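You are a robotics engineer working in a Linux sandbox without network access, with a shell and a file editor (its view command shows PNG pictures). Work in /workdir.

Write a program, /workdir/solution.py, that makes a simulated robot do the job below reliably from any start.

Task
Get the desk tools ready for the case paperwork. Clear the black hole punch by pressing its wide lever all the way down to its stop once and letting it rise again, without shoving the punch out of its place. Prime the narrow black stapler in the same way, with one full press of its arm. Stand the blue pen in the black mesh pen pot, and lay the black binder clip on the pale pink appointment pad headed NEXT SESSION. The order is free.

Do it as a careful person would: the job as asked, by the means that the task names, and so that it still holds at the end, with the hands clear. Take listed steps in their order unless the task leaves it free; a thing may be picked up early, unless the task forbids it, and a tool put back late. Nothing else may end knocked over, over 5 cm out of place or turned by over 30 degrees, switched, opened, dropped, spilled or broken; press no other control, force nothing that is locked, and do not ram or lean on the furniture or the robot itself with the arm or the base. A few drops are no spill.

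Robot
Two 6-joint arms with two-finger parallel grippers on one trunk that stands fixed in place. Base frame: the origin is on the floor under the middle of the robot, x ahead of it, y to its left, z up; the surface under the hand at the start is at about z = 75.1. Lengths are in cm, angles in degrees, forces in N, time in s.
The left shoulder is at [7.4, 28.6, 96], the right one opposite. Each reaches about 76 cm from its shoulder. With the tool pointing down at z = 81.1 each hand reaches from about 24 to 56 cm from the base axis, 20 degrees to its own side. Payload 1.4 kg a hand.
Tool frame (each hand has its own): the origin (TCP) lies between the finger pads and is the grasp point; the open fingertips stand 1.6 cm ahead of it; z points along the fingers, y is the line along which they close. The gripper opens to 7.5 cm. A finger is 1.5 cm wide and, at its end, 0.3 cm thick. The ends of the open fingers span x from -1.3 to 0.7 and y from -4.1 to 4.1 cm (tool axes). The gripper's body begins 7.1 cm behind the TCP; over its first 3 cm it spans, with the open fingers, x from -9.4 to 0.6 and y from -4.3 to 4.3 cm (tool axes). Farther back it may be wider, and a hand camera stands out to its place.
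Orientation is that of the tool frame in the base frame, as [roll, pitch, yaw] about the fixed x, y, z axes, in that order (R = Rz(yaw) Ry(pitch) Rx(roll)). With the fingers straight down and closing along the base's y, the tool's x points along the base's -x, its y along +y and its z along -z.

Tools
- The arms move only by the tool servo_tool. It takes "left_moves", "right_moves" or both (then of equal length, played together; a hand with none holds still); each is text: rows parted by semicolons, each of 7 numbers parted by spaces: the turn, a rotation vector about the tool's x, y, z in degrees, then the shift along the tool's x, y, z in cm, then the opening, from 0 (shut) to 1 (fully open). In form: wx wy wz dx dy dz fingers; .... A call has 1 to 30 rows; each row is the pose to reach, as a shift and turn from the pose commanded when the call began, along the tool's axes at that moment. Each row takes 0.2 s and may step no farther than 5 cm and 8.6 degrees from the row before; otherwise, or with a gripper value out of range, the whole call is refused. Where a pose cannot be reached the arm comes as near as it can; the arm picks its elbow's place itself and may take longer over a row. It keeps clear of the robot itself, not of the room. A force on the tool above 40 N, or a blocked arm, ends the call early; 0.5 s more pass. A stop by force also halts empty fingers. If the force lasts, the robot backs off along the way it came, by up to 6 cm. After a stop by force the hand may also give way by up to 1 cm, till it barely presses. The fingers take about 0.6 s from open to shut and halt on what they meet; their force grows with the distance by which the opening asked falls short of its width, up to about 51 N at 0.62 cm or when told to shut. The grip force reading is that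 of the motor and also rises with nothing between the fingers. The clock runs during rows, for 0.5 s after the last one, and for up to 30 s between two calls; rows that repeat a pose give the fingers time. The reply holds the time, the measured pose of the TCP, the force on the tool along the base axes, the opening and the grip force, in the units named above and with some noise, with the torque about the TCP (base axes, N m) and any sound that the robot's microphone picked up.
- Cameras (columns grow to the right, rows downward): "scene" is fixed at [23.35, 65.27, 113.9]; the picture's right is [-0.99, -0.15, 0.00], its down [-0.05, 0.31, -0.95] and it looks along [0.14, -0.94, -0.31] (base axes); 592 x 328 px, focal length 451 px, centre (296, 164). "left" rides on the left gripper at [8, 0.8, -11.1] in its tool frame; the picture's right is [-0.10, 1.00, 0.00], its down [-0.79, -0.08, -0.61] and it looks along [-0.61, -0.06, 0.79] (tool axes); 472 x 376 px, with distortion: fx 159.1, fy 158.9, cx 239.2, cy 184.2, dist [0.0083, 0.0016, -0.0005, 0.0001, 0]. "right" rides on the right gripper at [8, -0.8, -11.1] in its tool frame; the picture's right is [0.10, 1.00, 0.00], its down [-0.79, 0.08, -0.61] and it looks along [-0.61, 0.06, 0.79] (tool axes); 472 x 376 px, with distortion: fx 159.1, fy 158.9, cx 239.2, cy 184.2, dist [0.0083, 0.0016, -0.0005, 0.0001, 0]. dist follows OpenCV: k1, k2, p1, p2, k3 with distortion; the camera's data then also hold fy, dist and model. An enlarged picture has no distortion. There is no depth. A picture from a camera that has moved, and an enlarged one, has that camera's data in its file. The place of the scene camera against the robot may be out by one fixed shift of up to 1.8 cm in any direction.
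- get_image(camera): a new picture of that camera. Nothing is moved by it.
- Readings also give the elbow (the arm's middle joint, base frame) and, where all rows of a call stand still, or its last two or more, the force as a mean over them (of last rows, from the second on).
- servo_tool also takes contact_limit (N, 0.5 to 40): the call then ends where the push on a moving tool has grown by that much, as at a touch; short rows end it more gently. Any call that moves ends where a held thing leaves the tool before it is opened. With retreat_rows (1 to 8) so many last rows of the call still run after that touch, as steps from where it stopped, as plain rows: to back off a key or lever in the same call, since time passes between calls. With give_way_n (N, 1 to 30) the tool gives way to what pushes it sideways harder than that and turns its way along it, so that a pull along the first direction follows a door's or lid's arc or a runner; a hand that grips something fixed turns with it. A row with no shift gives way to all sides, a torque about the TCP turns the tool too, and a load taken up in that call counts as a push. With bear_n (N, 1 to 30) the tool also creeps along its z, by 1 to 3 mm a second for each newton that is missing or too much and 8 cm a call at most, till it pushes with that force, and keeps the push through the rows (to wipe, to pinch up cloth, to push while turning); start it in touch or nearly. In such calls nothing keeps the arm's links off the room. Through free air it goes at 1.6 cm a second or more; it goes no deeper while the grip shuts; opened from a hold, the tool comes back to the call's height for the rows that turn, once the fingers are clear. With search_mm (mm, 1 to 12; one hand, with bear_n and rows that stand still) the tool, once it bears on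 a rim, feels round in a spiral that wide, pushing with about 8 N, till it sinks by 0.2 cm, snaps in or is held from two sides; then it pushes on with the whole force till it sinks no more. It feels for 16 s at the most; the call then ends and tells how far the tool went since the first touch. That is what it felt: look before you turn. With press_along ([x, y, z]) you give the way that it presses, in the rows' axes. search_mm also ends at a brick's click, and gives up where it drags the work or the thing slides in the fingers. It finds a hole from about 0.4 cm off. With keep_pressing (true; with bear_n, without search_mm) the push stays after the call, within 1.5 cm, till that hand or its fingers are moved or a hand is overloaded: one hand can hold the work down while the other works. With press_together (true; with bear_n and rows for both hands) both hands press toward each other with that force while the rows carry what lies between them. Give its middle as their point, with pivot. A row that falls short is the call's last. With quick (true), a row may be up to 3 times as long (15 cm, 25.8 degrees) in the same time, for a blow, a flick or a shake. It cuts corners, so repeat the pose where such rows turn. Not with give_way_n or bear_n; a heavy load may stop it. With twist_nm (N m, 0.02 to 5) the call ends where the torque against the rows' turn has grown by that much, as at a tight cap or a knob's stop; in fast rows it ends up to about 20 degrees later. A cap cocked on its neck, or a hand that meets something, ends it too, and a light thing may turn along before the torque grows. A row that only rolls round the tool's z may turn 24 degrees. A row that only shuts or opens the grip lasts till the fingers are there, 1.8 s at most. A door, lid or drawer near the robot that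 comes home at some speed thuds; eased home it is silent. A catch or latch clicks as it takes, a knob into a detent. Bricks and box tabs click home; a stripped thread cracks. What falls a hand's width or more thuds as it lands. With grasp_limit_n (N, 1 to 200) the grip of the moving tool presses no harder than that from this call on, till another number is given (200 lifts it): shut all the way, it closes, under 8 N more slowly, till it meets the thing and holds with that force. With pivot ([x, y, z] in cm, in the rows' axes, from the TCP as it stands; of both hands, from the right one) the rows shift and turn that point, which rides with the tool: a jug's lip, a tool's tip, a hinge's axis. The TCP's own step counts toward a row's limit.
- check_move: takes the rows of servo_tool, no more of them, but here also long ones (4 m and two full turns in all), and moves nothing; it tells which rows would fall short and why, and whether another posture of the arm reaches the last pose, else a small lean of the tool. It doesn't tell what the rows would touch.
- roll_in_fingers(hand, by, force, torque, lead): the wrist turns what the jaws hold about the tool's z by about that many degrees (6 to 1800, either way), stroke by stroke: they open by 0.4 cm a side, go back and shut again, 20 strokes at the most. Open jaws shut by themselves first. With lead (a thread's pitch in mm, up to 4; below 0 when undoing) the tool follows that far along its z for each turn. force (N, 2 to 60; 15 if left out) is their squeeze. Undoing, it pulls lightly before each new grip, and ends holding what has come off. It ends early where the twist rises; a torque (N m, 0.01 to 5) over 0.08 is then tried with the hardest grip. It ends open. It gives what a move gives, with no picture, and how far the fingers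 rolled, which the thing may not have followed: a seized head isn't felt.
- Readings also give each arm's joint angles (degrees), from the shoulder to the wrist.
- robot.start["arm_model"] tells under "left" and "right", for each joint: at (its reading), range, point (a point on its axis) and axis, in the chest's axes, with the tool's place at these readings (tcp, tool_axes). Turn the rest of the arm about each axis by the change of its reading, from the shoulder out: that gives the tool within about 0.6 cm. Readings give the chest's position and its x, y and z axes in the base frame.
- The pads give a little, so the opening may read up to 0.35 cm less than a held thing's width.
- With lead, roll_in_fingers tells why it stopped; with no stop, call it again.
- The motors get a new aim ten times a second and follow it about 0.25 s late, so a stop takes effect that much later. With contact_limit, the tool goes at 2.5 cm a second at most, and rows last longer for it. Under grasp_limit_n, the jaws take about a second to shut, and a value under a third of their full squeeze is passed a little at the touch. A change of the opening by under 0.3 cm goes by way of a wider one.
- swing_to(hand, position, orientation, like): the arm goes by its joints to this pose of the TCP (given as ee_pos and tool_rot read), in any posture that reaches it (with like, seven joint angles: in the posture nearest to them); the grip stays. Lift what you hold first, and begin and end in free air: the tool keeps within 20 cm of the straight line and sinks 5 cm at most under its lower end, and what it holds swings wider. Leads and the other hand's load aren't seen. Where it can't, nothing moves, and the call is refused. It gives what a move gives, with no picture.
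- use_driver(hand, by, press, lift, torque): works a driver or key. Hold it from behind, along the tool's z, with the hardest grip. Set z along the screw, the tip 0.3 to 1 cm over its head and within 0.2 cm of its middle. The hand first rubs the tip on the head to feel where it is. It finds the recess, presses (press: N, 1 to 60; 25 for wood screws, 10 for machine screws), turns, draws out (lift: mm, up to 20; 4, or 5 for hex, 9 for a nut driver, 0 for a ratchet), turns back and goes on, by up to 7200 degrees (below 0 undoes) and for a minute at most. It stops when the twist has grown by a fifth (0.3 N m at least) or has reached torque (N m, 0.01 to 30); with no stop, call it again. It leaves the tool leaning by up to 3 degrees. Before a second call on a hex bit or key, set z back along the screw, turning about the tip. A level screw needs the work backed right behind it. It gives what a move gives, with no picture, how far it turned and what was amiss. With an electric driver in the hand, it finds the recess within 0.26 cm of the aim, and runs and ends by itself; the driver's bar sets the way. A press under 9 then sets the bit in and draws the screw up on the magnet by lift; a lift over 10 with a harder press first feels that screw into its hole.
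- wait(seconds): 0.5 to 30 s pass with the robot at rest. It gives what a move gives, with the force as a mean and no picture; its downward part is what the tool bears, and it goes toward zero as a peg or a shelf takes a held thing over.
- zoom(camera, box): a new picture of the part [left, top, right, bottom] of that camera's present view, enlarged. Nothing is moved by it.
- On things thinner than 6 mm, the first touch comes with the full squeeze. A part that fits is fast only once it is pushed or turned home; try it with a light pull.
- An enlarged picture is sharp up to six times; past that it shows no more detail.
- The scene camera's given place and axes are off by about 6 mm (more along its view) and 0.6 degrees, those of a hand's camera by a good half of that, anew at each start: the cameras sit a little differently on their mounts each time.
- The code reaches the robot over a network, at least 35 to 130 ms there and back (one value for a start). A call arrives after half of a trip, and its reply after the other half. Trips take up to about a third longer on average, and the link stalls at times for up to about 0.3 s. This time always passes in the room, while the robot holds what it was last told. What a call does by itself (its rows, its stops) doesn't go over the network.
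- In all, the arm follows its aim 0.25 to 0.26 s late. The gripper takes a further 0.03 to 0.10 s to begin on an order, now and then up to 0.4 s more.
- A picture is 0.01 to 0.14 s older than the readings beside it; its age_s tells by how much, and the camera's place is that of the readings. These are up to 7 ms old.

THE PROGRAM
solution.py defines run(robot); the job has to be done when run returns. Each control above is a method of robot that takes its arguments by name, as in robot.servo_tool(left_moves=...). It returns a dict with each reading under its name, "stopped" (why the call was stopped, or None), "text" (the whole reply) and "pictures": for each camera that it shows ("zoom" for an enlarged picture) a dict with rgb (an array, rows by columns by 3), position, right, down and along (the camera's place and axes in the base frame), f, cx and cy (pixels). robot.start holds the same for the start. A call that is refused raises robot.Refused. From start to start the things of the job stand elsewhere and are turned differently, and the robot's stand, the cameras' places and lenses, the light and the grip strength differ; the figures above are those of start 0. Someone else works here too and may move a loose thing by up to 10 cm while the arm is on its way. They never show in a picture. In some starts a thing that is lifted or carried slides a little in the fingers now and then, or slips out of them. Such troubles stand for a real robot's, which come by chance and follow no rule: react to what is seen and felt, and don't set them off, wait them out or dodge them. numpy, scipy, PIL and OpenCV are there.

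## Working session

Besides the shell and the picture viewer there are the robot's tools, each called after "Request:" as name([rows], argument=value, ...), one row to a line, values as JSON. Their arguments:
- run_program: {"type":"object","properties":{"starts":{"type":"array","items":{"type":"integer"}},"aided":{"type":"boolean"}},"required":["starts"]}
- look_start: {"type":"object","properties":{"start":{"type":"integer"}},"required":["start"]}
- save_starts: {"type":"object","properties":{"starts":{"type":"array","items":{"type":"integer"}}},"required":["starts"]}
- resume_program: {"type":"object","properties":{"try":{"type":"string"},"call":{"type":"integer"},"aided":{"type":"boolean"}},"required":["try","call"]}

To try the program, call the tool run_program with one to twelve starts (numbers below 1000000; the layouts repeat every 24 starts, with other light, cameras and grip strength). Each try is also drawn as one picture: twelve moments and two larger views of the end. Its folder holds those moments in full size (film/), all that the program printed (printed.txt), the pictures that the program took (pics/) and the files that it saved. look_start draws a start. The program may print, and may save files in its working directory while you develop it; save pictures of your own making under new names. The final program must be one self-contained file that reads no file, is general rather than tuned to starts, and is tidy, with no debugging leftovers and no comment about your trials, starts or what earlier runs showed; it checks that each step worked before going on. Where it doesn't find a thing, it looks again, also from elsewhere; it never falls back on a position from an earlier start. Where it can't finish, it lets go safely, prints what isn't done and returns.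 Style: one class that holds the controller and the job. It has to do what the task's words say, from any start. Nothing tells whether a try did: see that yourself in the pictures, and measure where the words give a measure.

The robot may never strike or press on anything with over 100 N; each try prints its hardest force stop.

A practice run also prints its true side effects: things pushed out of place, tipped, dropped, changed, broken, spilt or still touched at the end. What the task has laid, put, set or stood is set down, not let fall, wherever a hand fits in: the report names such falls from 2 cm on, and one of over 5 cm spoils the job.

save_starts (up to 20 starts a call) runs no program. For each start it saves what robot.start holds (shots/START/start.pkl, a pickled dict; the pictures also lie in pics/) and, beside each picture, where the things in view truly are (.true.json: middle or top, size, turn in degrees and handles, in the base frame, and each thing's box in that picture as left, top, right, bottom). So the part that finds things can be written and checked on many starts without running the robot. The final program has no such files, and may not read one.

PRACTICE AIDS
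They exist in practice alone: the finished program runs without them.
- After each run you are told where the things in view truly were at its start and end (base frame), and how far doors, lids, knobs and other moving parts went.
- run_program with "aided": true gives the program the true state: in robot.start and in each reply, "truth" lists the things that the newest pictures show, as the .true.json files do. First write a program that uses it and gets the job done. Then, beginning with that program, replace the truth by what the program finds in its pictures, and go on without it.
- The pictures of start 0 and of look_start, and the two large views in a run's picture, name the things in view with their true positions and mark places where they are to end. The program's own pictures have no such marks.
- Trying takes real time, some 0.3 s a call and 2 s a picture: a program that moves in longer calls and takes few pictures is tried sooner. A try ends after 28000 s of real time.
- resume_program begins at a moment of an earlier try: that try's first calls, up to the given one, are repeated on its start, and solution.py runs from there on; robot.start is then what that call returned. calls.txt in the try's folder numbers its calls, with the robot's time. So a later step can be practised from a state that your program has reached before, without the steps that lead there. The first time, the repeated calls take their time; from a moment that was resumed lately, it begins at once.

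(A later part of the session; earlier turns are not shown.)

Request:
run_program(starts=[128,80,130,136,144,146,134,152], aided=true)

```text
start 128: the program ran to its end; ended at 279 s after 172 calls; force stops 0; side effects: none; picture: runs/019_start128/film.png
truly, at the start (base frame, cm): hole punch lever middle [39.6, -2.1, 80.9], turned to -0.0 degrees (shut 0.0, open 16.0); stapler arm middle [26.6, -11.5, 79.2], turned to -0.0 degrees (shut 0.0, open 9.0); pen middle [33.9, 14.4, 75.6], turned 86.0 degrees; pen pot top [51.7, 7.9, 75.5], turned -132.0 degrees; binder clip middle [27.2, 0.1, 75.9], turned -73.0 degrees; appointment pad middle [50.1, -14.4, 75.5], turned -147.0 degrees; stapler middle [26.7, -11.4, 76.7], turned -135.0 degrees; green tapping pad middle [30.4, -30.4, 79.4], slid to -0.0 (shut 0.0, open 0.6); hole punch middle [40.3, -2.8, 77.0], turned -135.0 degrees; yellow tapping pad middle [25.5, -35.4, 79.4], slid to -0.0 (shut 0.0, open 0.6); pen pot middle [51.7, 7.9, 80.0], turned -132.0 degrees; counter pointer middle [33.5, -36.8, 78.9], turned to 0.0 degrees (shut 0.0, open 243.0); tap counter middle [28.3, -38.2, 76.9], turned -135.0 degrees; red tapping pad middle [20.5, -40.3, 79.4], slid to -0.0 (shut 0.0, open 0.6); zero button middle [26.5, -43.9, 79.3], slid to -0.0 (shut 0.0, open 0.6); ink pad middle [58.1, -25.8, 75.7], turned -135.0 degrees
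truly, at the end (base frame, cm): hole punch lever middle [39.6, -2.1, 80.9], turned to -0.0 degrees (shut 0.0, open 16.0); stapler arm middle [26.6, -11.5, 79.2], turned to -0.0 degrees (shut 0.0, open 9.0); pen middle [51.9, 7.2, 81.4], turned 154.0 degrees; pen pot top [51.7, 7.9, 75.5], turned -132.0 degrees; binder clip middle [49.8, -14.1, 76.8], turned -73.0 degrees; appointment pad middle [50.1, -14.4, 75.5], turned -147.0 degrees; yellow tapping pad middle [25.5, -35.4, 79.4], slid to -0.0 (shut 0.0, open 0.6); zero button middle [26.5, -43.9, 79.3], slid to -0.0 (shut 0.0, open 0.6); red tapping pad middle [20.5, -40.3, 79.4], slid to -0.0 (shut 0.0, open 0.6); counter pointer middle [33.5, -36.8, 78.9], turned to 0.0 degrees (shut 0.0, open 243.0); green tapping pad middle [30.4, -30.4, 79.4], slid to -0.0 (shut 0.0, open 0.6); tap counter middle [28.3, -38.2, 76.9], turned -135.0 degrees; dial middle [13.8, -48.4, 79.9], turned to 0.0 degrees (shut 0.0, open 355.0); metronome weight middle [46.1, -50.3, 89.8], slid to -0.0 (shut -3.0, open 2.8); kitchen timer middle [13.8, -48.4, 76.8], turned -135.0 degrees; index card middle [29.0, -54.4, 75.2], turned -133.0 degrees
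truly, parts that move: hole punch lever turns from 0 (shut) to 16 (open) degrees: -0 at the start, -0 to 16 on the way, -0 at the end; stapler arm turns from 0 (shut) to 9 (open) degrees: -0 at the start, -0 to 9 on the way, -0 at the end; green tapping pad slides from 0 (shut) to 6 (open) mm: -0 at the start, -0 to -0 on the way, -0 at the end; yellow tapping pad slides from 0 (shut) to 6 (open) mm: -0 at the start, -0 to -0 on the way, -0 at the end; counter pointer turns from 0 (shut) to 243 (open) degrees: 0 at the start, 0 to 0 on the way, 0 at the end; red tapping pad slides from 0 (shut) to 6 (open) mm: -0 at the start, -0 to -0 on the way, -0 at the end; zero button slides from 0 (shut) to 6 (open) mm: -0 at the start, -0 to -0 on the way, -0 at the end; ink pad lid turns from 0 (shut) to 180 (open) degrees: 180 at the start, 180 to 180 on the way, 180 at the end

start 80: the program ran to its end; ended at 230 s after 130 calls; force stops 0; side effects: none; picture: runs/019_start80/film.png
truly, at the start (base frame, cm): hole punch lever middle [39.6, -2.1, 80.9], turned to -0.0 degrees (shut 0.0, open 16.0); stapler arm middle [26.6, -11.6, 79.2], turned to -0.0 degrees (shut 0.0, open 9.0); pen middle [33.9, 14.4, 75.6], turned 86.0 degrees; pen pot top [51.7, 7.8, 75.5], turned -132.0 degrees; binder clip middle [27.2, 0.1, 75.9], turned -73.0 degrees; appointment pad middle [50.1, -14.4, 75.5], turned -147.0 degrees; stapler middle [26.7, -11.5, 76.7], turned -135.0 degrees; hole punch middle [40.3, -2.8, 77.0], turned -135.0 degrees; green tapping pad middle [30.4, -30.4, 79.4], slid to -0.0 (shut 0.0, open 0.6); yellow tapping pad middle [25.5, -35.4, 79.4], slid to -0.0 (shut 0.0, open 0.6); counter pointer middle [33.5, -36.8, 78.9], turned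 to 0.0 degrees (shut 0.0, open 243.0); pen pot middle [51.7, 7.8, 80.0], turned -132.0 degrees; tap counter middle [28.3, -38.2, 76.9], turned -135.0 degrees; red tapping pad middle [20.5, -40.3, 79.4], slid to -0.0 (shut 0.0, open 0.6); zero button middle [26.5, -43.9, 79.3], slid to -0.0 (shut 0.0, open 0.6); ink pad middle [58.1, -25.8, 75.7], turned -135.0 degrees
truly, at the end (base frame, cm): hole punch lever middle [39.6, -2.1, 80.9], turned to -0.0 degrees (shut 0.0, open 16.0); stapler arm middle [26.6, -11.5, 79.2], turned to -0.0 degrees (shut 0.0, open 9.0); pen middle [53.4, 6.7, 82.2], turned -29.0 degrees; pen pot top [51.7, 7.8, 75.5], turned -132.0 degrees; binder clip middle [50.0, -14.3, 76.8], turned -70.0 degrees; appointment pad middle [50.1, -14.4, 75.5], turned -147.0 degrees; zero button middle [26.5, -43.9, 79.3], slid to -0.0 (shut 0.0, open 0.6); yellow tapping pad middle [25.5, -35.4, 79.4], slid to -0.0 (shut 0.0, open 0.6); red tapping pad middle [20.5, -40.3, 79.4], slid to -0.0 (shut 0.0, open 0.6); counter pointer middle [33.5, -36.8, 78.9], turned to 0.0 degrees (shut 0.0, open 243.0); tap counter middle [28.3, -38.2, 76.9], turned -135.0 degrees; green tapping pad middle [30.4, -30.4, 79.4], slid to -0.0 (shut 0.0, open 0.6); metronome weight middle [46.1, -50.3, 89.8], slid to -0.0 (shut -3.0, open 2.8); dial middle [13.8, -48.4, 79.9], turned to 0.0 degrees (shut 0.0, open 355.0); kitchen timer middle [13.8, -48.4, 76.8], turned -135.0 degrees; index card middle [29.0, -54.4, 75.2], turned -133.0 degrees
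truly, parts that move: hole punch lever turns from 0 (shut) to 16 (open) degrees: -0 at the start, -0 to 16 on the way, -0 at the end; stapler arm turns from 0 (shut) to 9 (open) degrees: -0 at the start, -0 to 9 on the way, -0 at the end; green tapping pad slides from 0 (shut) to 6 (open) mm: -0 at the start, -0 to -0 on the way, -0 at the end; yellow tapping pad slides from 0 (shut) to 6 (open) mm: -0 at the start, -0 to -0 on the way, -0 at the end; counter pointer turns from 0 (shut) to 243 (open) degrees: 0 at the start, 0 to 0 on the way, 0 at the end; red tapping pad slides from 0 (shut) to 6 (open) mm: -0 at the start, -0 to -0 on the way, -0 at the end; zero button slides from 0 (shut) to 6 (open) mm: -0 at the start, -0 to -0 on the way, -0 at the end; metronome catch slides from 0 (shut) to 28 (open) mm: 28 at the start, 28 to 28 on the way, 28 at the end

start 130: the program ran to its end; ended at 218 s after 135 calls; force stops 0; side effects: none; picture: runs/019_start130/film.png
truly, at the start (base frame, cm): hole punch lever middle [38.8, -9.9, 80.9], turned to -0.0 degrees (shut 0.0, open 16.0); stapler arm middle [25.9, -19.4, 79.2], turned to -0.0 degrees (shut 0.0, open 9.0); pen middle [30.3, -2.0, 75.6], turned -135.0 degrees; pen pot top [53.2, 2.1, 75.5], turned -111.0 degrees; binder clip middle [31.0, -7.0, 75.9], turned -40.0 degrees; appointment pad middle [42.6, -29.6, 75.5], turned -27.0 degrees; green tapping pad middle [30.4, -37.5, 79.4], slid to -0.0 (shut 0.0, open 0.6); stapler middle [26.0, -19.3, 76.7], turned -135.0 degrees; yellow tapping pad middle [25.5, -42.4, 79.4], slid to -0.0 (shut 0.0, open 0.6); hole punch middle [39.5, -10.7, 77.0], turned -135.0 degrees; counter pointer middle [33.5, -43.9, 78.9], turned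 to 0.0 degrees (shut 0.0, open 243.0); tap counter middle [28.3, -45.2, 76.9], turned -135.0 degrees; red tapping pad middle [20.5, -47.4, 79.4], slid to -0.0 (shut 0.0, open 0.6); zero button middle [26.5, -51.0, 79.3], slid to -0.0 (shut 0.0, open 0.6); pen pot middle [53.2, 2.1, 80.0], turned -111.0 degrees; ink pad middle [57.3, -33.7, 75.7], turned -135.0 degrees
truly, at the end (base frame, cm): hole punch lever middle [38.8, -9.9, 80.9], turned to -0.0 degrees (shut 0.0, open 16.0); stapler arm middle [25.9, -19.4, 79.2], turned to -0.0 degrees (shut 0.0, open 9.0); pen middle [53.9, 2.1, 81.3], turned 154.0 degrees; pen pot top [53.3, 2.0, 75.5], turned -111.0 degrees; binder clip middle [43.0, -30.4, 76.8], turned -90.0 degrees; appointment pad middle [42.6, -30.0, 75.5], turned -27.0 degrees; yellow tapping pad middle [25.5, -42.4, 79.4], slid to -0.0 (shut 0.0, open 0.6); green tapping pad middle [30.4, -37.5, 79.4], slid to -0.0 (shut 0.0, open 0.6); counter pointer middle [33.5, -43.9, 78.9], turned to 0.0 degrees (shut 0.0, open 243.0); red tapping pad middle [20.5, -47.4, 79.4], slid to -0.0 (shut 0.0, open 0.6); zero button middle [26.5, -51.0, 79.3], slid to -0.0 (shut 0.0, open 0.6); tap counter middle [28.3, -45.2, 76.9], turned -135.0 degrees; metronome weight middle [46.1, -57.4, 89.8], slid to -0.0 (shut -3.0, open 2.8); dial middle [13.8, -55.5, 79.9], turned to 0.0 degrees (shut 0.0, open 355.0); kitchen timer middle [13.8, -55.5, 76.8], turned -135.0 degrees; stapler middle [26.0, -19.3, 76.7], turned -135.0 degrees
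truly, parts that move: hole punch lever turns from 0 (shut) to 16 (open) degrees: -0 at the start, -0 to 16 on the way, -0 at the end; stapler arm turns from 0 (shut) to 9 (open) degrees: -0 at the start, -0 to 9 on the way, -0 at the end; green tapping pad slides from 0 (shut) to 6 (open) mm: -0 at the start, -0 to -0 on the way, -0 at the end; yellow tapping pad slides from 0 (shut) to 6 (open) mm: -0 at the start, -0 to -0 on the way, -0 at the end; counter pointer turns from 0 (shut) to 243 (open) degrees: 0 at the start, 0 to 0 on the way, 0 at the end; red tapping pad slides from 0 (shut) to 6 (open) mm: -0 at the start, -0 to -0 on the way, -0 at the end; zero button slides from 0 (shut) to 6 (open) mm: -0 at the start, -0 to -0 on the way, -0 at the end; ink pad lid turns from 0 (shut) to 180 (open) degrees: 180 at the start, 180 to 180 on the way, 180 at the end

start 136: the program ran to its end; ended at 284 s after 169 calls; force stops 0; side effects: none; picture: runs/019_start136/film.png
truly, at the start (base frame, cm): hole punch lever middle [40.2, -8.5, 80.9], turned to -0.0 degrees (shut 0.0, open 16.0); stapler arm middle [27.3, -18.0, 79.2], turned to -0.0 degrees (shut 0.0, open 9.0); pen middle [46.0, 16.2, 75.6], turned 92.0 degrees; pen pot top [52.2, 3.8, 75.5], turned -71.0 degrees; binder clip middle [22.6, -2.5, 75.9], turned -40.0 degrees; appointment pad middle [66.2, -18.8, 75.5], turned -39.0 degrees; stapler middle [27.4, -17.9, 76.7], turned -135.0 degrees; hole punch middle [40.9, -9.3, 77.0], turned -135.0 degrees; pen pot middle [52.2, 3.8, 80.0], turned -71.0 degrees; green tapping pad middle [30.4, -37.5, 79.4], slid to -0.0 (shut 0.0, open 0.6); yellow tapping pad middle [25.5, -42.4, 79.4], slid to -0.0 (shut 0.0,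 open 0.6); counter pointer middle [33.5, -43.9, 78.9], turned to 0.0 degrees (shut 0.0, open 243.0); tap counter middle [28.3, -45.2, 76.9], turned -135.0 degrees; red tapping pad middle [20.5, -47.4, 79.4], slid to -0.0 (shut 0.0, open 0.6); ink pad middle [58.7, -32.3, 75.7], turned -135.0 degrees; zero button middle [26.5, -51.0, 79.3], slid to -0.0 (shut 0.0, open 0.6)
truly, at the end (base frame, cm): hole punch lever middle [40.2, -8.5, 80.9], turned to -0.0 degrees (shut 0.0, open 16.0); stapler arm middle [27.3, -18.0, 79.2], turned to -0.0 degrees (shut 0.0, open 9.0); pen middle [52.5, 3.1, 81.3], turned -38.0 degrees; pen pot top [52.2, 3.8, 75.5], turned -71.0 degrees; binder clip middle [66.2, -19.3, 76.8], turned -79.0 degrees; appointment pad middle [66.2, -18.8, 75.5], turned -39.0 degrees; yellow tapping pad middle [25.5, -42.4, 79.4], slid to -0.0 (shut 0.0, open 0.6); green tapping pad middle [30.4, -37.5, 79.4], slid to -0.0 (shut 0.0, open 0.6); counter pointer middle [33.5, -43.9, 78.9], turned to 0.0 degrees (shut 0.0, open 243.0); red tapping pad middle [20.5, -47.4, 79.4], slid to -0.0 (shut 0.0, open 0.6); tap counter middle [28.3, -45.2, 76.9], turned -135.0 degrees; zero button middle [26.5, -51.0, 79.3], slid to -0.0 (shut 0.0, open 0.6); metronome weight middle [46.1, -57.4, 89.8], slid to -0.0 (shut -3.0, open 2.8); dial middle [13.8, -55.5, 79.9], turned to 0.0 degrees (shut 0.0, open 355.0); kitchen timer middle [13.8, -55.5, 76.8], turned -135.0 degrees; metronome catch middle [43.7, -57.0, 77.9], slid to 2.8 (shut 0.0, open 2.8)
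truly, parts that move: hole punch lever turns from 0 (shut) to 16 (open) degrees: -0 at the start, -0 to 16 on the way, -0 at the end; stapler arm turns from 0 (shut) to 9 (open) degrees: -0 at the start, -0 to 9 on the way, -0 at the end; green tapping pad slides from 0 (shut) to 6 (open) mm: -0 at the start, -0 to -0 on the way, -0 at the end; yellow tapping pad slides from 0 (shut) to 6 (open) mm: -0 at the start, -0 to -0 on the way, -0 at the end; counter pointer turns from 0 (shut) to 243 (open) degrees: 0 at the start, 0 to 0 on the way, 0 at the end; red tapping pad slides from 0 (shut) to 6 (open) mm: -0 at the start, -0 to -0 on the way, -0 at the end; zero button slides from 0 (shut) to 6 (open) mm: -0 at the start, -0 to -0 on the way, -0 at the end; ink pad lid turns from 0 (shut) to 180 (open) degrees: 180 at the start, 180 to 180 on the way, 180 at the end

start 144: the program ran to its end; ended at 230 s after 133 calls; force stops 0; side effects: none; picture: runs/019_start144/film.png
truly, at the start (base frame, cm): hole punch lever middle [38.4, -10.3, 80.9], turned to -0.0 degrees (shut 0.0, open 16.0); stapler arm middle [25.5, -19.8, 79.2], turned to -0.0 degrees (shut 0.0, open 9.0); pen middle [48.2, 6.7, 75.6], turned -143.0 degrees; pen pot top [55.6, -0.1, 75.5], turned 147.0 degrees; binder clip middle [18.8, -7.5, 75.9], turned 132.0 degrees; appointment pad middle [53.5, -21.8, 75.5], turned -147.0 degrees; stapler middle [25.6, -19.7, 76.7], turned -135.0 degrees; hole punch middle [39.2, -11.0, 77.0], turned -135.0 degrees; green tapping pad middle [30.4, -37.5, 79.4], slid to -0.0 (shut 0.0, open 0.6); yellow tapping pad middle [25.5, -42.4, 79.4], slid to -0.0 (shut 0.0, open 0.6); counter pointer middle [33.5, -43.9, 78.9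], turned to 0.0 degrees (shut 0.0, open 243.0); tap counter middle [28.3, -45.3, 76.9], turned -135.0 degrees; red tapping pad middle [20.5, -47.4, 79.4], slid to -0.0 (shut 0.0, open 0.6); ink pad middle [57.0, -34.0, 75.7], turned -135.0 degrees; zero button middle [26.5, -51.0, 79.3], slid to -0.0 (shut 0.0, open 0.6); pen pot middle [55.6, -0.1, 80.0], turned 147.0 degrees
truly, at the end (base frame, cm): hole punch lever middle [38.5, -10.3, 80.9], turned to -0.0 degrees (shut 0.0, open 16.0); stapler arm middle [25.5, -19.8, 79.2], turned to -0.0 degrees (shut 0.0, open 9.0); pen middle [56.0, -0.2, 81.4], turned 148.0 degrees; pen pot top [55.7, -0.1, 75.5], turned 147.0 degrees; binder clip middle [53.0, -21.7, 76.8], turned 101.0 degrees; appointment pad middle [53.5, -21.8, 75.5], turned -147.0 degrees; yellow tapping pad middle [25.5, -42.4, 79.4], slid to -0.0 (shut 0.0, open 0.6); green tapping pad middle [30.4, -37.5, 79.4], slid to -0.0 (shut 0.0, open 0.6); counter pointer middle [33.5, -43.9, 78.9], turned to 0.0 degrees (shut 0.0, open 243.0); red tapping pad middle [20.5, -47.4, 79.4], slid to -0.0 (shut 0.0, open 0.6); zero button middle [26.5, -51.0, 79.3], slid to -0.0 (shut 0.0, open 0.6); tap counter middle [28.3, -45.3, 76.9], turned -135.0 degrees; dial middle [13.8, -55.5, 79.9], turned to 0.0 degrees (shut 0.0, open 355.0); kitchen timer middle [13.8, -55.5, 76.8], turned -135.0 degrees; stapler middle [25.6, -19.7, 76.7], turned -135.0 degrees; index card middle [29.0, -61.5, 75.2], turned -133.0 degrees
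truly, parts that move: hole punch lever turns from 0 (shut) to 16 (open) degrees: -0 at the start, -0 to 16 on the way, -0 at the end; stapler arm turns from 0 (shut) to 9 (open) degrees: -0 at the start, -0 to 9 on the way, -0 at the end; green tapping pad slides from 0 (shut) to 6 (open) mm: -0 at the start, -0 to -0 on the way, -0 at the end; yellow tapping pad slides from 0 (shut) to 6 (open) mm: -0 at the start, -0 to -0 on the way, -0 at the end; counter pointer turns from 0 (shut) to 243 (open) degrees: 0 at the start, 0 to 0 on the way, 0 at the end; red tapping pad slides from 0 (shut) to 6 (open) mm: -0 at the start, -0 to -0 on the way, -0 at the end; zero button slides from 0 (shut) to 6 (open) mm: -0 at the start, -0 to -0 on the way, -0 at the end; ink pad lid turns from 0 (shut) to 180 (open) degrees: 180 at the start, 180 to 180 on the way, 180 at the end

start 146: the program ran to its end; ended at 266 s after 157 calls; force stops 0; side effects: none; picture: runs/019_start146/film.png
truly, at the start (base frame, cm): hole punch lever middle [38.7, -10.0, 80.9], turned to -0.0 degrees (shut 0.0, open 16.0); stapler arm middle [25.8, -19.5, 79.2], turned to -0.0 degrees (shut 0.0, open 9.0); pen middle [33.5, 6.2, 75.6], turned -88.0 degrees; pen pot top [54.2, 4.7, 75.5], turned -18.0 degrees; binder clip middle [22.1, -6.4, 75.9], turned -140.0 degrees; appointment pad middle [53.7, -18.6, 75.5], turned 141.0 degrees; stapler middle [25.9, -19.4, 76.7], turned -135.0 degrees; hole punch middle [39.5, -10.7, 77.0], turned -135.0 degrees; green tapping pad middle [30.4, -37.5, 79.4], slid to -0.0 (shut 0.0, open 0.6); yellow tapping pad middle [25.5, -42.4, 79.4], slid to -0.0 (shut 0.0, open 0.6); counter pointer middle [33.5, -43.9, 78.9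], turned to 0.0 degrees (shut 0.0, open 243.0); tap counter middle [28.3, -45.3, 76.9], turned -135.0 degrees; pen pot middle [54.2, 4.7, 80.0], turned -18.0 degrees; red tapping pad middle [20.5, -47.4, 79.4], slid to -0.0 (shut 0.0, open 0.6); ink pad middle [57.2, -33.8, 75.7], turned -135.0 degrees; zero button middle [26.5, -51.0, 79.3], slid to -0.0 (shut 0.0, open 0.6)
truly, at the end (base frame, cm): hole punch lever middle [38.7, -10.0, 80.9], turned to -0.0 degrees (shut 0.0, open 16.0); stapler arm middle [25.8, -19.5, 79.2], turned to -0.0 degrees (shut 0.0, open 9.0); pen middle [54.5, 5.0, 81.4], turned -137.0 degrees; pen pot top [54.2, 4.7, 75.5], turned -18.0 degrees; binder clip middle [54.4, -18.3, 76.8], turned -75.0 degrees; appointment pad middle [53.7, -18.6, 75.5], turned 141.0 degrees; yellow tapping pad middle [25.5, -42.4, 79.4], slid to -0.0 (shut 0.0, open 0.6); green tapping pad middle [30.4, -37.5, 79.4], slid to -0.0 (shut 0.0, open 0.6); counter pointer middle [33.5, -43.9, 78.9], turned to 0.0 degrees (shut 0.0, open 243.0); red tapping pad middle [20.5, -47.4, 79.4], slid to -0.0 (shut 0.0, open 0.6); zero button middle [26.5, -51.0, 79.3], slid to -0.0 (shut 0.0, open 0.6); tap counter middle [28.3, -45.3, 76.9], turned -135.0 degrees; metronome weight middle [46.1, -57.4, 89.8], slid to -0.0 (shut -3.0, open 2.8); dial middle [13.8, -55.5, 79.9], turned to 0.0 degrees (shut 0.0, open 355.0); kitchen timer middle [13.8, -55.5, 76.8], turned -135.0 degrees; stapler middle [25.9, -19.4, 76.7], turned -135.0 degrees
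truly, parts that move: hole punch lever turns from 0 (shut) to 16 (open) degrees: -0 at the start, -0 to 16 on the way, -0 at the end; stapler arm turns from 0 (shut) to 9 (open) degrees: -0 at the start, -0 to 9 on the way, -0 at the end; green tapping pad slides from 0 (shut) to 6 (open) mm: -0 at the start, -0 to -0 on the way, -0 at the end; yellow tapping pad slides from 0 (shut) to 6 (open) mm: -0 at the start, -0 to -0 on the way, -0 at the end; counter pointer turns from 0 (shut) to 243 (open) degrees: 0 at the start, 0 to 0 on the way, 0 at the end; red tapping pad slides from 0 (shut) to 6 (open) mm: -0 at the start, -0 to -0 on the way, -0 at the end; zero button slides from 0 (shut) to 6 (open) mm: -0 at the start, -0 to -0 on the way, -0 at the end; ink pad lid turns from 0 (shut) to 180 (open) degrees: 180 at the start, 180 to 180 on the way, 180 at the end

start 134: the program ran to its end; ended at 221 s after 133 calls; force stops 0; side effects: none; picture: runs/019_start134/film.png
truly, at the start (base frame, cm): hole punch lever middle [39.3, -9.4, 80.9], turned to -0.0 degrees (shut 0.0, open 16.0); stapler arm middle [26.3, -18.9, 79.2], turned to -0.0 degrees (shut 0.0, open 9.0); pen middle [33.9, 5.7, 75.6], turned -29.0 degrees; pen pot top [50.1, 9.4, 75.5], turned 177.0 degrees; binder clip middle [29.1, -5.6, 75.9], turned -160.0 degrees; appointment pad middle [59.1, -14.0, 75.5], turned 39.0 degrees; stapler middle [26.4, -18.8, 76.7], turned -135.0 degrees; green tapping pad middle [30.4, -37.5, 79.4], slid to -0.0 (shut 0.0, open 0.6); hole punch middle [40.0, -10.2, 77.0], turned -135.0 degrees; yellow tapping pad middle [25.5, -42.4, 79.4], slid to -0.0 (shut 0.0, open 0.6); counter pointer middle [33.5, -43.9, 78.9],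 turned to 0.0 degrees (shut 0.0, open 243.0); pen pot middle [50.1, 9.4, 80.0], turned 177.0 degrees; tap counter middle [28.3, -45.3, 76.9], turned -135.0 degrees; red tapping pad middle [20.5, -47.4, 79.4], slid to -0.0 (shut 0.0, open 0.6); zero button middle [26.5, -51.0, 79.3], slid to -0.0 (shut 0.0, open 0.6); ink pad middle [57.8, -33.2, 75.7], turned -135.0 degrees
truly, at the end (base frame, cm): hole punch lever middle [39.3, -9.4, 80.9], turned to -0.0 degrees (shut 0.0, open 16.0); stapler arm middle [26.4, -18.9, 79.2], turned to -0.0 degrees (shut 0.0, open 9.0); pen middle [50.2, 10.0, 81.3], turned -121.0 degrees; pen pot top [50.1, 9.4, 75.5], turned 177.0 degrees; binder clip middle [59.0, -14.6, 76.8], turned 108.0 degrees; appointment pad middle [59.1, -14.0, 75.5], turned 39.0 degrees; yellow tapping pad middle [25.5, -42.4, 79.4], slid to -0.0 (shut 0.0, open 0.6); green tapping pad middle [30.4, -37.5, 79.4], slid to -0.0 (shut 0.0, open 0.6); counter pointer middle [33.5, -43.9, 78.9], turned to 0.0 degrees (shut 0.0, open 243.0); red tapping pad middle [20.5, -47.4, 79.4], slid to -0.0 (shut 0.0, open 0.6); zero button middle [26.5, -51.0, 79.3], slid to -0.0 (shut 0.0, open 0.6); tap counter middle [28.3, -45.3, 76.9], turned -135.0 degrees; metronome weight middle [46.1, -57.4, 89.8], slid to -0.0 (shut -3.0, open 2.8); dial middle [13.8, -55.5, 79.9], turned to 0.0 degrees (shut 0.0, open 355.0); kitchen timer middle [13.8, -55.5, 76.8], turned -135.0 degrees; metronome catch middle [43.7, -57.0, 77.9], slid to 2.8 (shut 0.0, open 2.8)
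truly, parts that move: hole punch lever turns from 0 (shut) to 16 (open) degrees: -0 at the start, -0 to 16 on the way, -0 at the end; stapler arm turns from 0 (shut) to 9 (open) degrees: -0 at the start, -0 to 9 on the way, -0 at the end; green tapping pad slides from 0 (shut) to 6 (open) mm: -0 at the start, -0 to -0 on the way, -0 at the end; yellow tapping pad slides from 0 (shut) to 6 (open) mm: -0 at the start, -0 to -0 on the way, -0 at the end; counter pointer turns from 0 (shut) to 243 (open) degrees: 0 at the start, 0 to 0 on the way, 0 at the end; red tapping pad slides from 0 (shut) to 6 (open) mm: -0 at the start, -0 to -0 on the way, -0 at the end; zero button slides from 0 (shut) to 6 (open) mm: -0 at the start, -0 to -0 on the way, -0 at the end; ink pad lid turns from 0 (shut) to 180 (open) degrees: 180 at the start, 180 to 180 on the way, 180 at the end

start 152: the program ran to its end; ended at 235 s after 140 calls; force stops 0; side effects: none; picture: runs/019_start152/film.png
truly, at the start (base frame, cm): hole punch lever middle [39.6, -2.1, 80.9], turned to -0.0 degrees (shut 0.0, open 16.0); stapler arm middle [26.6, -11.5, 79.2], turned to -0.0 degrees (shut 0.0, open 9.0); pen middle [33.9, 14.4, 75.6], turned 86.0 degrees; pen pot top [51.7, 7.9, 75.5], turned -132.0 degrees; binder clip middle [27.2, 0.1, 75.9], turned -73.0 degrees; appointment pad middle [50.1, -14.4, 75.5], turned -147.0 degrees; stapler middle [26.7, -11.4, 76.7], turned -135.0 degrees; hole punch middle [40.3, -2.8, 77.0], turned -135.0 degrees; green tapping pad middle [30.4, -30.4, 79.4], slid to -0.0 (shut 0.0, open 0.6); yellow tapping pad middle [25.5, -35.4, 79.4], slid to -0.0 (shut 0.0, open 0.6); counter pointer middle [33.5, -36.8, 78.9],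 turned to 0.0 degrees (shut 0.0, open 243.0); pen pot middle [51.7, 7.9, 80.0], turned -132.0 degrees; tap counter middle [28.3, -38.2, 76.9], turned -135.0 degrees; red tapping pad middle [20.5, -40.3, 79.4], slid to -0.0 (shut 0.0, open 0.6); zero button middle [26.5, -43.9, 79.3], slid to -0.0 (shut 0.0, open 0.6); ink pad middle [58.1, -25.8, 75.7], turned -135.0 degrees
truly, at the end (base frame, cm): hole punch lever middle [39.6, -2.1, 80.9], turned to -0.0 degrees (shut 0.0, open 16.0); stapler arm middle [26.6, -11.5, 79.2], turned to -0.0 degrees (shut 0.0, open 9.0); pen middle [53.3, 6.8, 82.1], turned -31.0 degrees; pen pot top [51.7, 7.9, 75.5], turned -132.0 degrees; binder clip middle [50.1, -14.3, 76.8], turned -70.0 degrees; appointment pad middle [50.1, -14.4, 75.5], turned -147.0 degrees; zero button middle [26.5, -43.9, 79.3], slid to -0.0 (shut 0.0, open 0.6); yellow tapping pad middle [25.5, -35.4, 79.4], slid to -0.0 (shut 0.0, open 0.6); red tapping pad middle [20.5, -40.3, 79.4], slid to -0.0 (shut 0.0, open 0.6); counter pointer middle [33.5, -36.8, 78.9], turned to 0.0 degrees (shut 0.0, open 243.0); tap counter middle [28.3, -38.2, 76.9], turned -135.0 degrees; green tapping pad middle [30.4, -30.4, 79.4], slid to -0.0 (shut 0.0, open 0.6); metronome weight middle [46.1, -50.3, 89.8], slid to -0.0 (shut -3.0, open 2.8); dial middle [13.8, -48.4, 79.9], turned to 0.0 degrees (shut 0.0, open 355.0); kitchen timer middle [13.8, -48.4, 76.8], turned -135.0 degrees; index card middle [29.0, -54.4, 75.2], turned -133.0 degrees
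truly, parts that move: hole punch lever turns from 0 (shut) to 16 (open) degrees: -0 at the start, -0 to 16 on the way, -0 at the end; stapler arm turns from 0 (shut) to 9 (open) degrees: -0 at the start, -0 to 9 on the way, -0 at the end; green tapping pad slides from 0 (shut) to 6 (open) mm: -0 at the start, -0 to -0 on the way, -0 at the end; yellow tapping pad slides from 0 (shut) to 6 (open) mm: -0 at the start, -0 to -0 on the way, -0 at the end; counter pointer turns from 0 (shut) to 243 (open) degrees: 0 at the start, 0 to 0 on the way, 0 at the end; red tapping pad slides from 0 (shut) to 6 (open) mm: -0 at the start, -0 to -0 on the way, -0 at the end; zero button slides from 0 (shut) to 6 (open) mm: -0 at the start, -0 to -0 on the way, -0 at the end; metronome weight slides from -30 (shut) to 28 (open) mm: -0 at the start, -0 to -0 on the way, -0 at the end
```

```bash
cd /workdir; ls; ls runs | tail -5; wc -l dev/job.py; awk 'length>120' dev/job.py | wc -l; cd dev; python3 summ.py 019 1500
```

```text
dev
pics
runs
shots
solution.py
src
start0
view
019_start136
019_start144
019_start146
019_start152
019_start80
1559 dev/job.py
7
80(L8): sta:r p10 [8 81.23/16] pun:r p10 [13 82.13/20] cli:r p5 l-8 WIRES (0.89/1N) cli>:r p10 (0.03/2N) pen:l p-10 (0.82/13N) pen>:l p66 pen>:l p65 (0.27/1N) cpu18
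128(L8): ??pic2 punch 0.79 [2.9 -4.1 2] ??pic5 punch 0.63 [3.3 -3.8 1] ??pic6 punch 0.70 [2.7 -3.4 1] ??pic8 punch 0.76 [2.0 -3.4 1] ??pic9 pad 0.83 [1.9 -3.7 -0] ??pic11 pad 1.00 [0.4 -3.1 -1] sta:r p10 [7 81.96/17] pun:r p10 [12 82.44/18] cli:r p-0 l-6 (0.72/6N) cli>:r p5 (0.14/3N) pen:l p-10 (1.03/10N) !!c117 t179.4 left n11 at [34.62 19.75 83.57] read [33.97, 18.73, 83.35] F [-0.6, 0.2, -0.7] gap 0.0 stopped in  !!Trouble: the left hand is held up (stopped in row 11 (left hand): the held thing left the tool; the commanded  RECOVER @117 FIND pen@119 pen:l p-0 l9 (0.92/7N) pen>:l p75 pen>:l p62 pen>:l p69 (-0.03/2N) cpu25
130(L10): sta:r p10 [8 81.09/19] pun:r p10 [11 82.09/19] cli:r p-0 l-8 WIRES FIND clip@65 cli:r p-0 WIRES (0.59/6N) cli>:r p-0 (0.01/2N) pen:l p-20 (0.43/2N) pen>:l p62 pen>:l p60 (-0./2N) cpu21
134(L14): sta:r p10 [8 81.29/21] pun:r p10 [11 82.19/19] cli:r p20 (0.1/3N) cli>:r p30 (0.1/2N) pen:r p-10 (1./4N) pen>:r p62 pen>:r p63 (-0.11/2N) cpu15
136(L16): sta:r p10 [8 81.32/21] pun:r p10 [12 82.03/20] cli:r p-15 (0.19/5N) SET_ASIDE right@89 (-0.03/1N) cli:r p20 (-0.02/3N) cli>:r p30 (-0.1/2N) pen:l p-10 (0.54/4N) pen>:l p66 pen>:l p65 (-0./2N) cpu30
144(L0): sta:r p10 [7 81.22/16] pun:r p10 [11 82.12/20] cli:r p-5 (0.06/3N) cli>:r p10 (0.04/2N) pen:l p-10 l-18 (0.9/5N) pen>:l p65 pen>:l p66 (-0.12/3N) cpu14
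146(L2): sta:r p10 [8 81.26/21] pun:r p10 [12 82.03/22] cli:r p-5 l-6 (0.46/5N) cli>:r p5 (-0.01/1N) pen:r p5 l-9 FIND pen@100 pen:r p-5 (0.84/3N) pen>:r p66 pen>:r p71 (-0.07/0N) cpu20
152(L8): sta:r p10 [8 81.28/16] pun:r p10 [13 82.03/19] cli:r p5 (-0.01/2N) cli>:r p5 (0.08/2N) pen:l p-10 (0.42/7N) pen>:l p66 pen>:l p64 (-0.11/2N) cpu16
```

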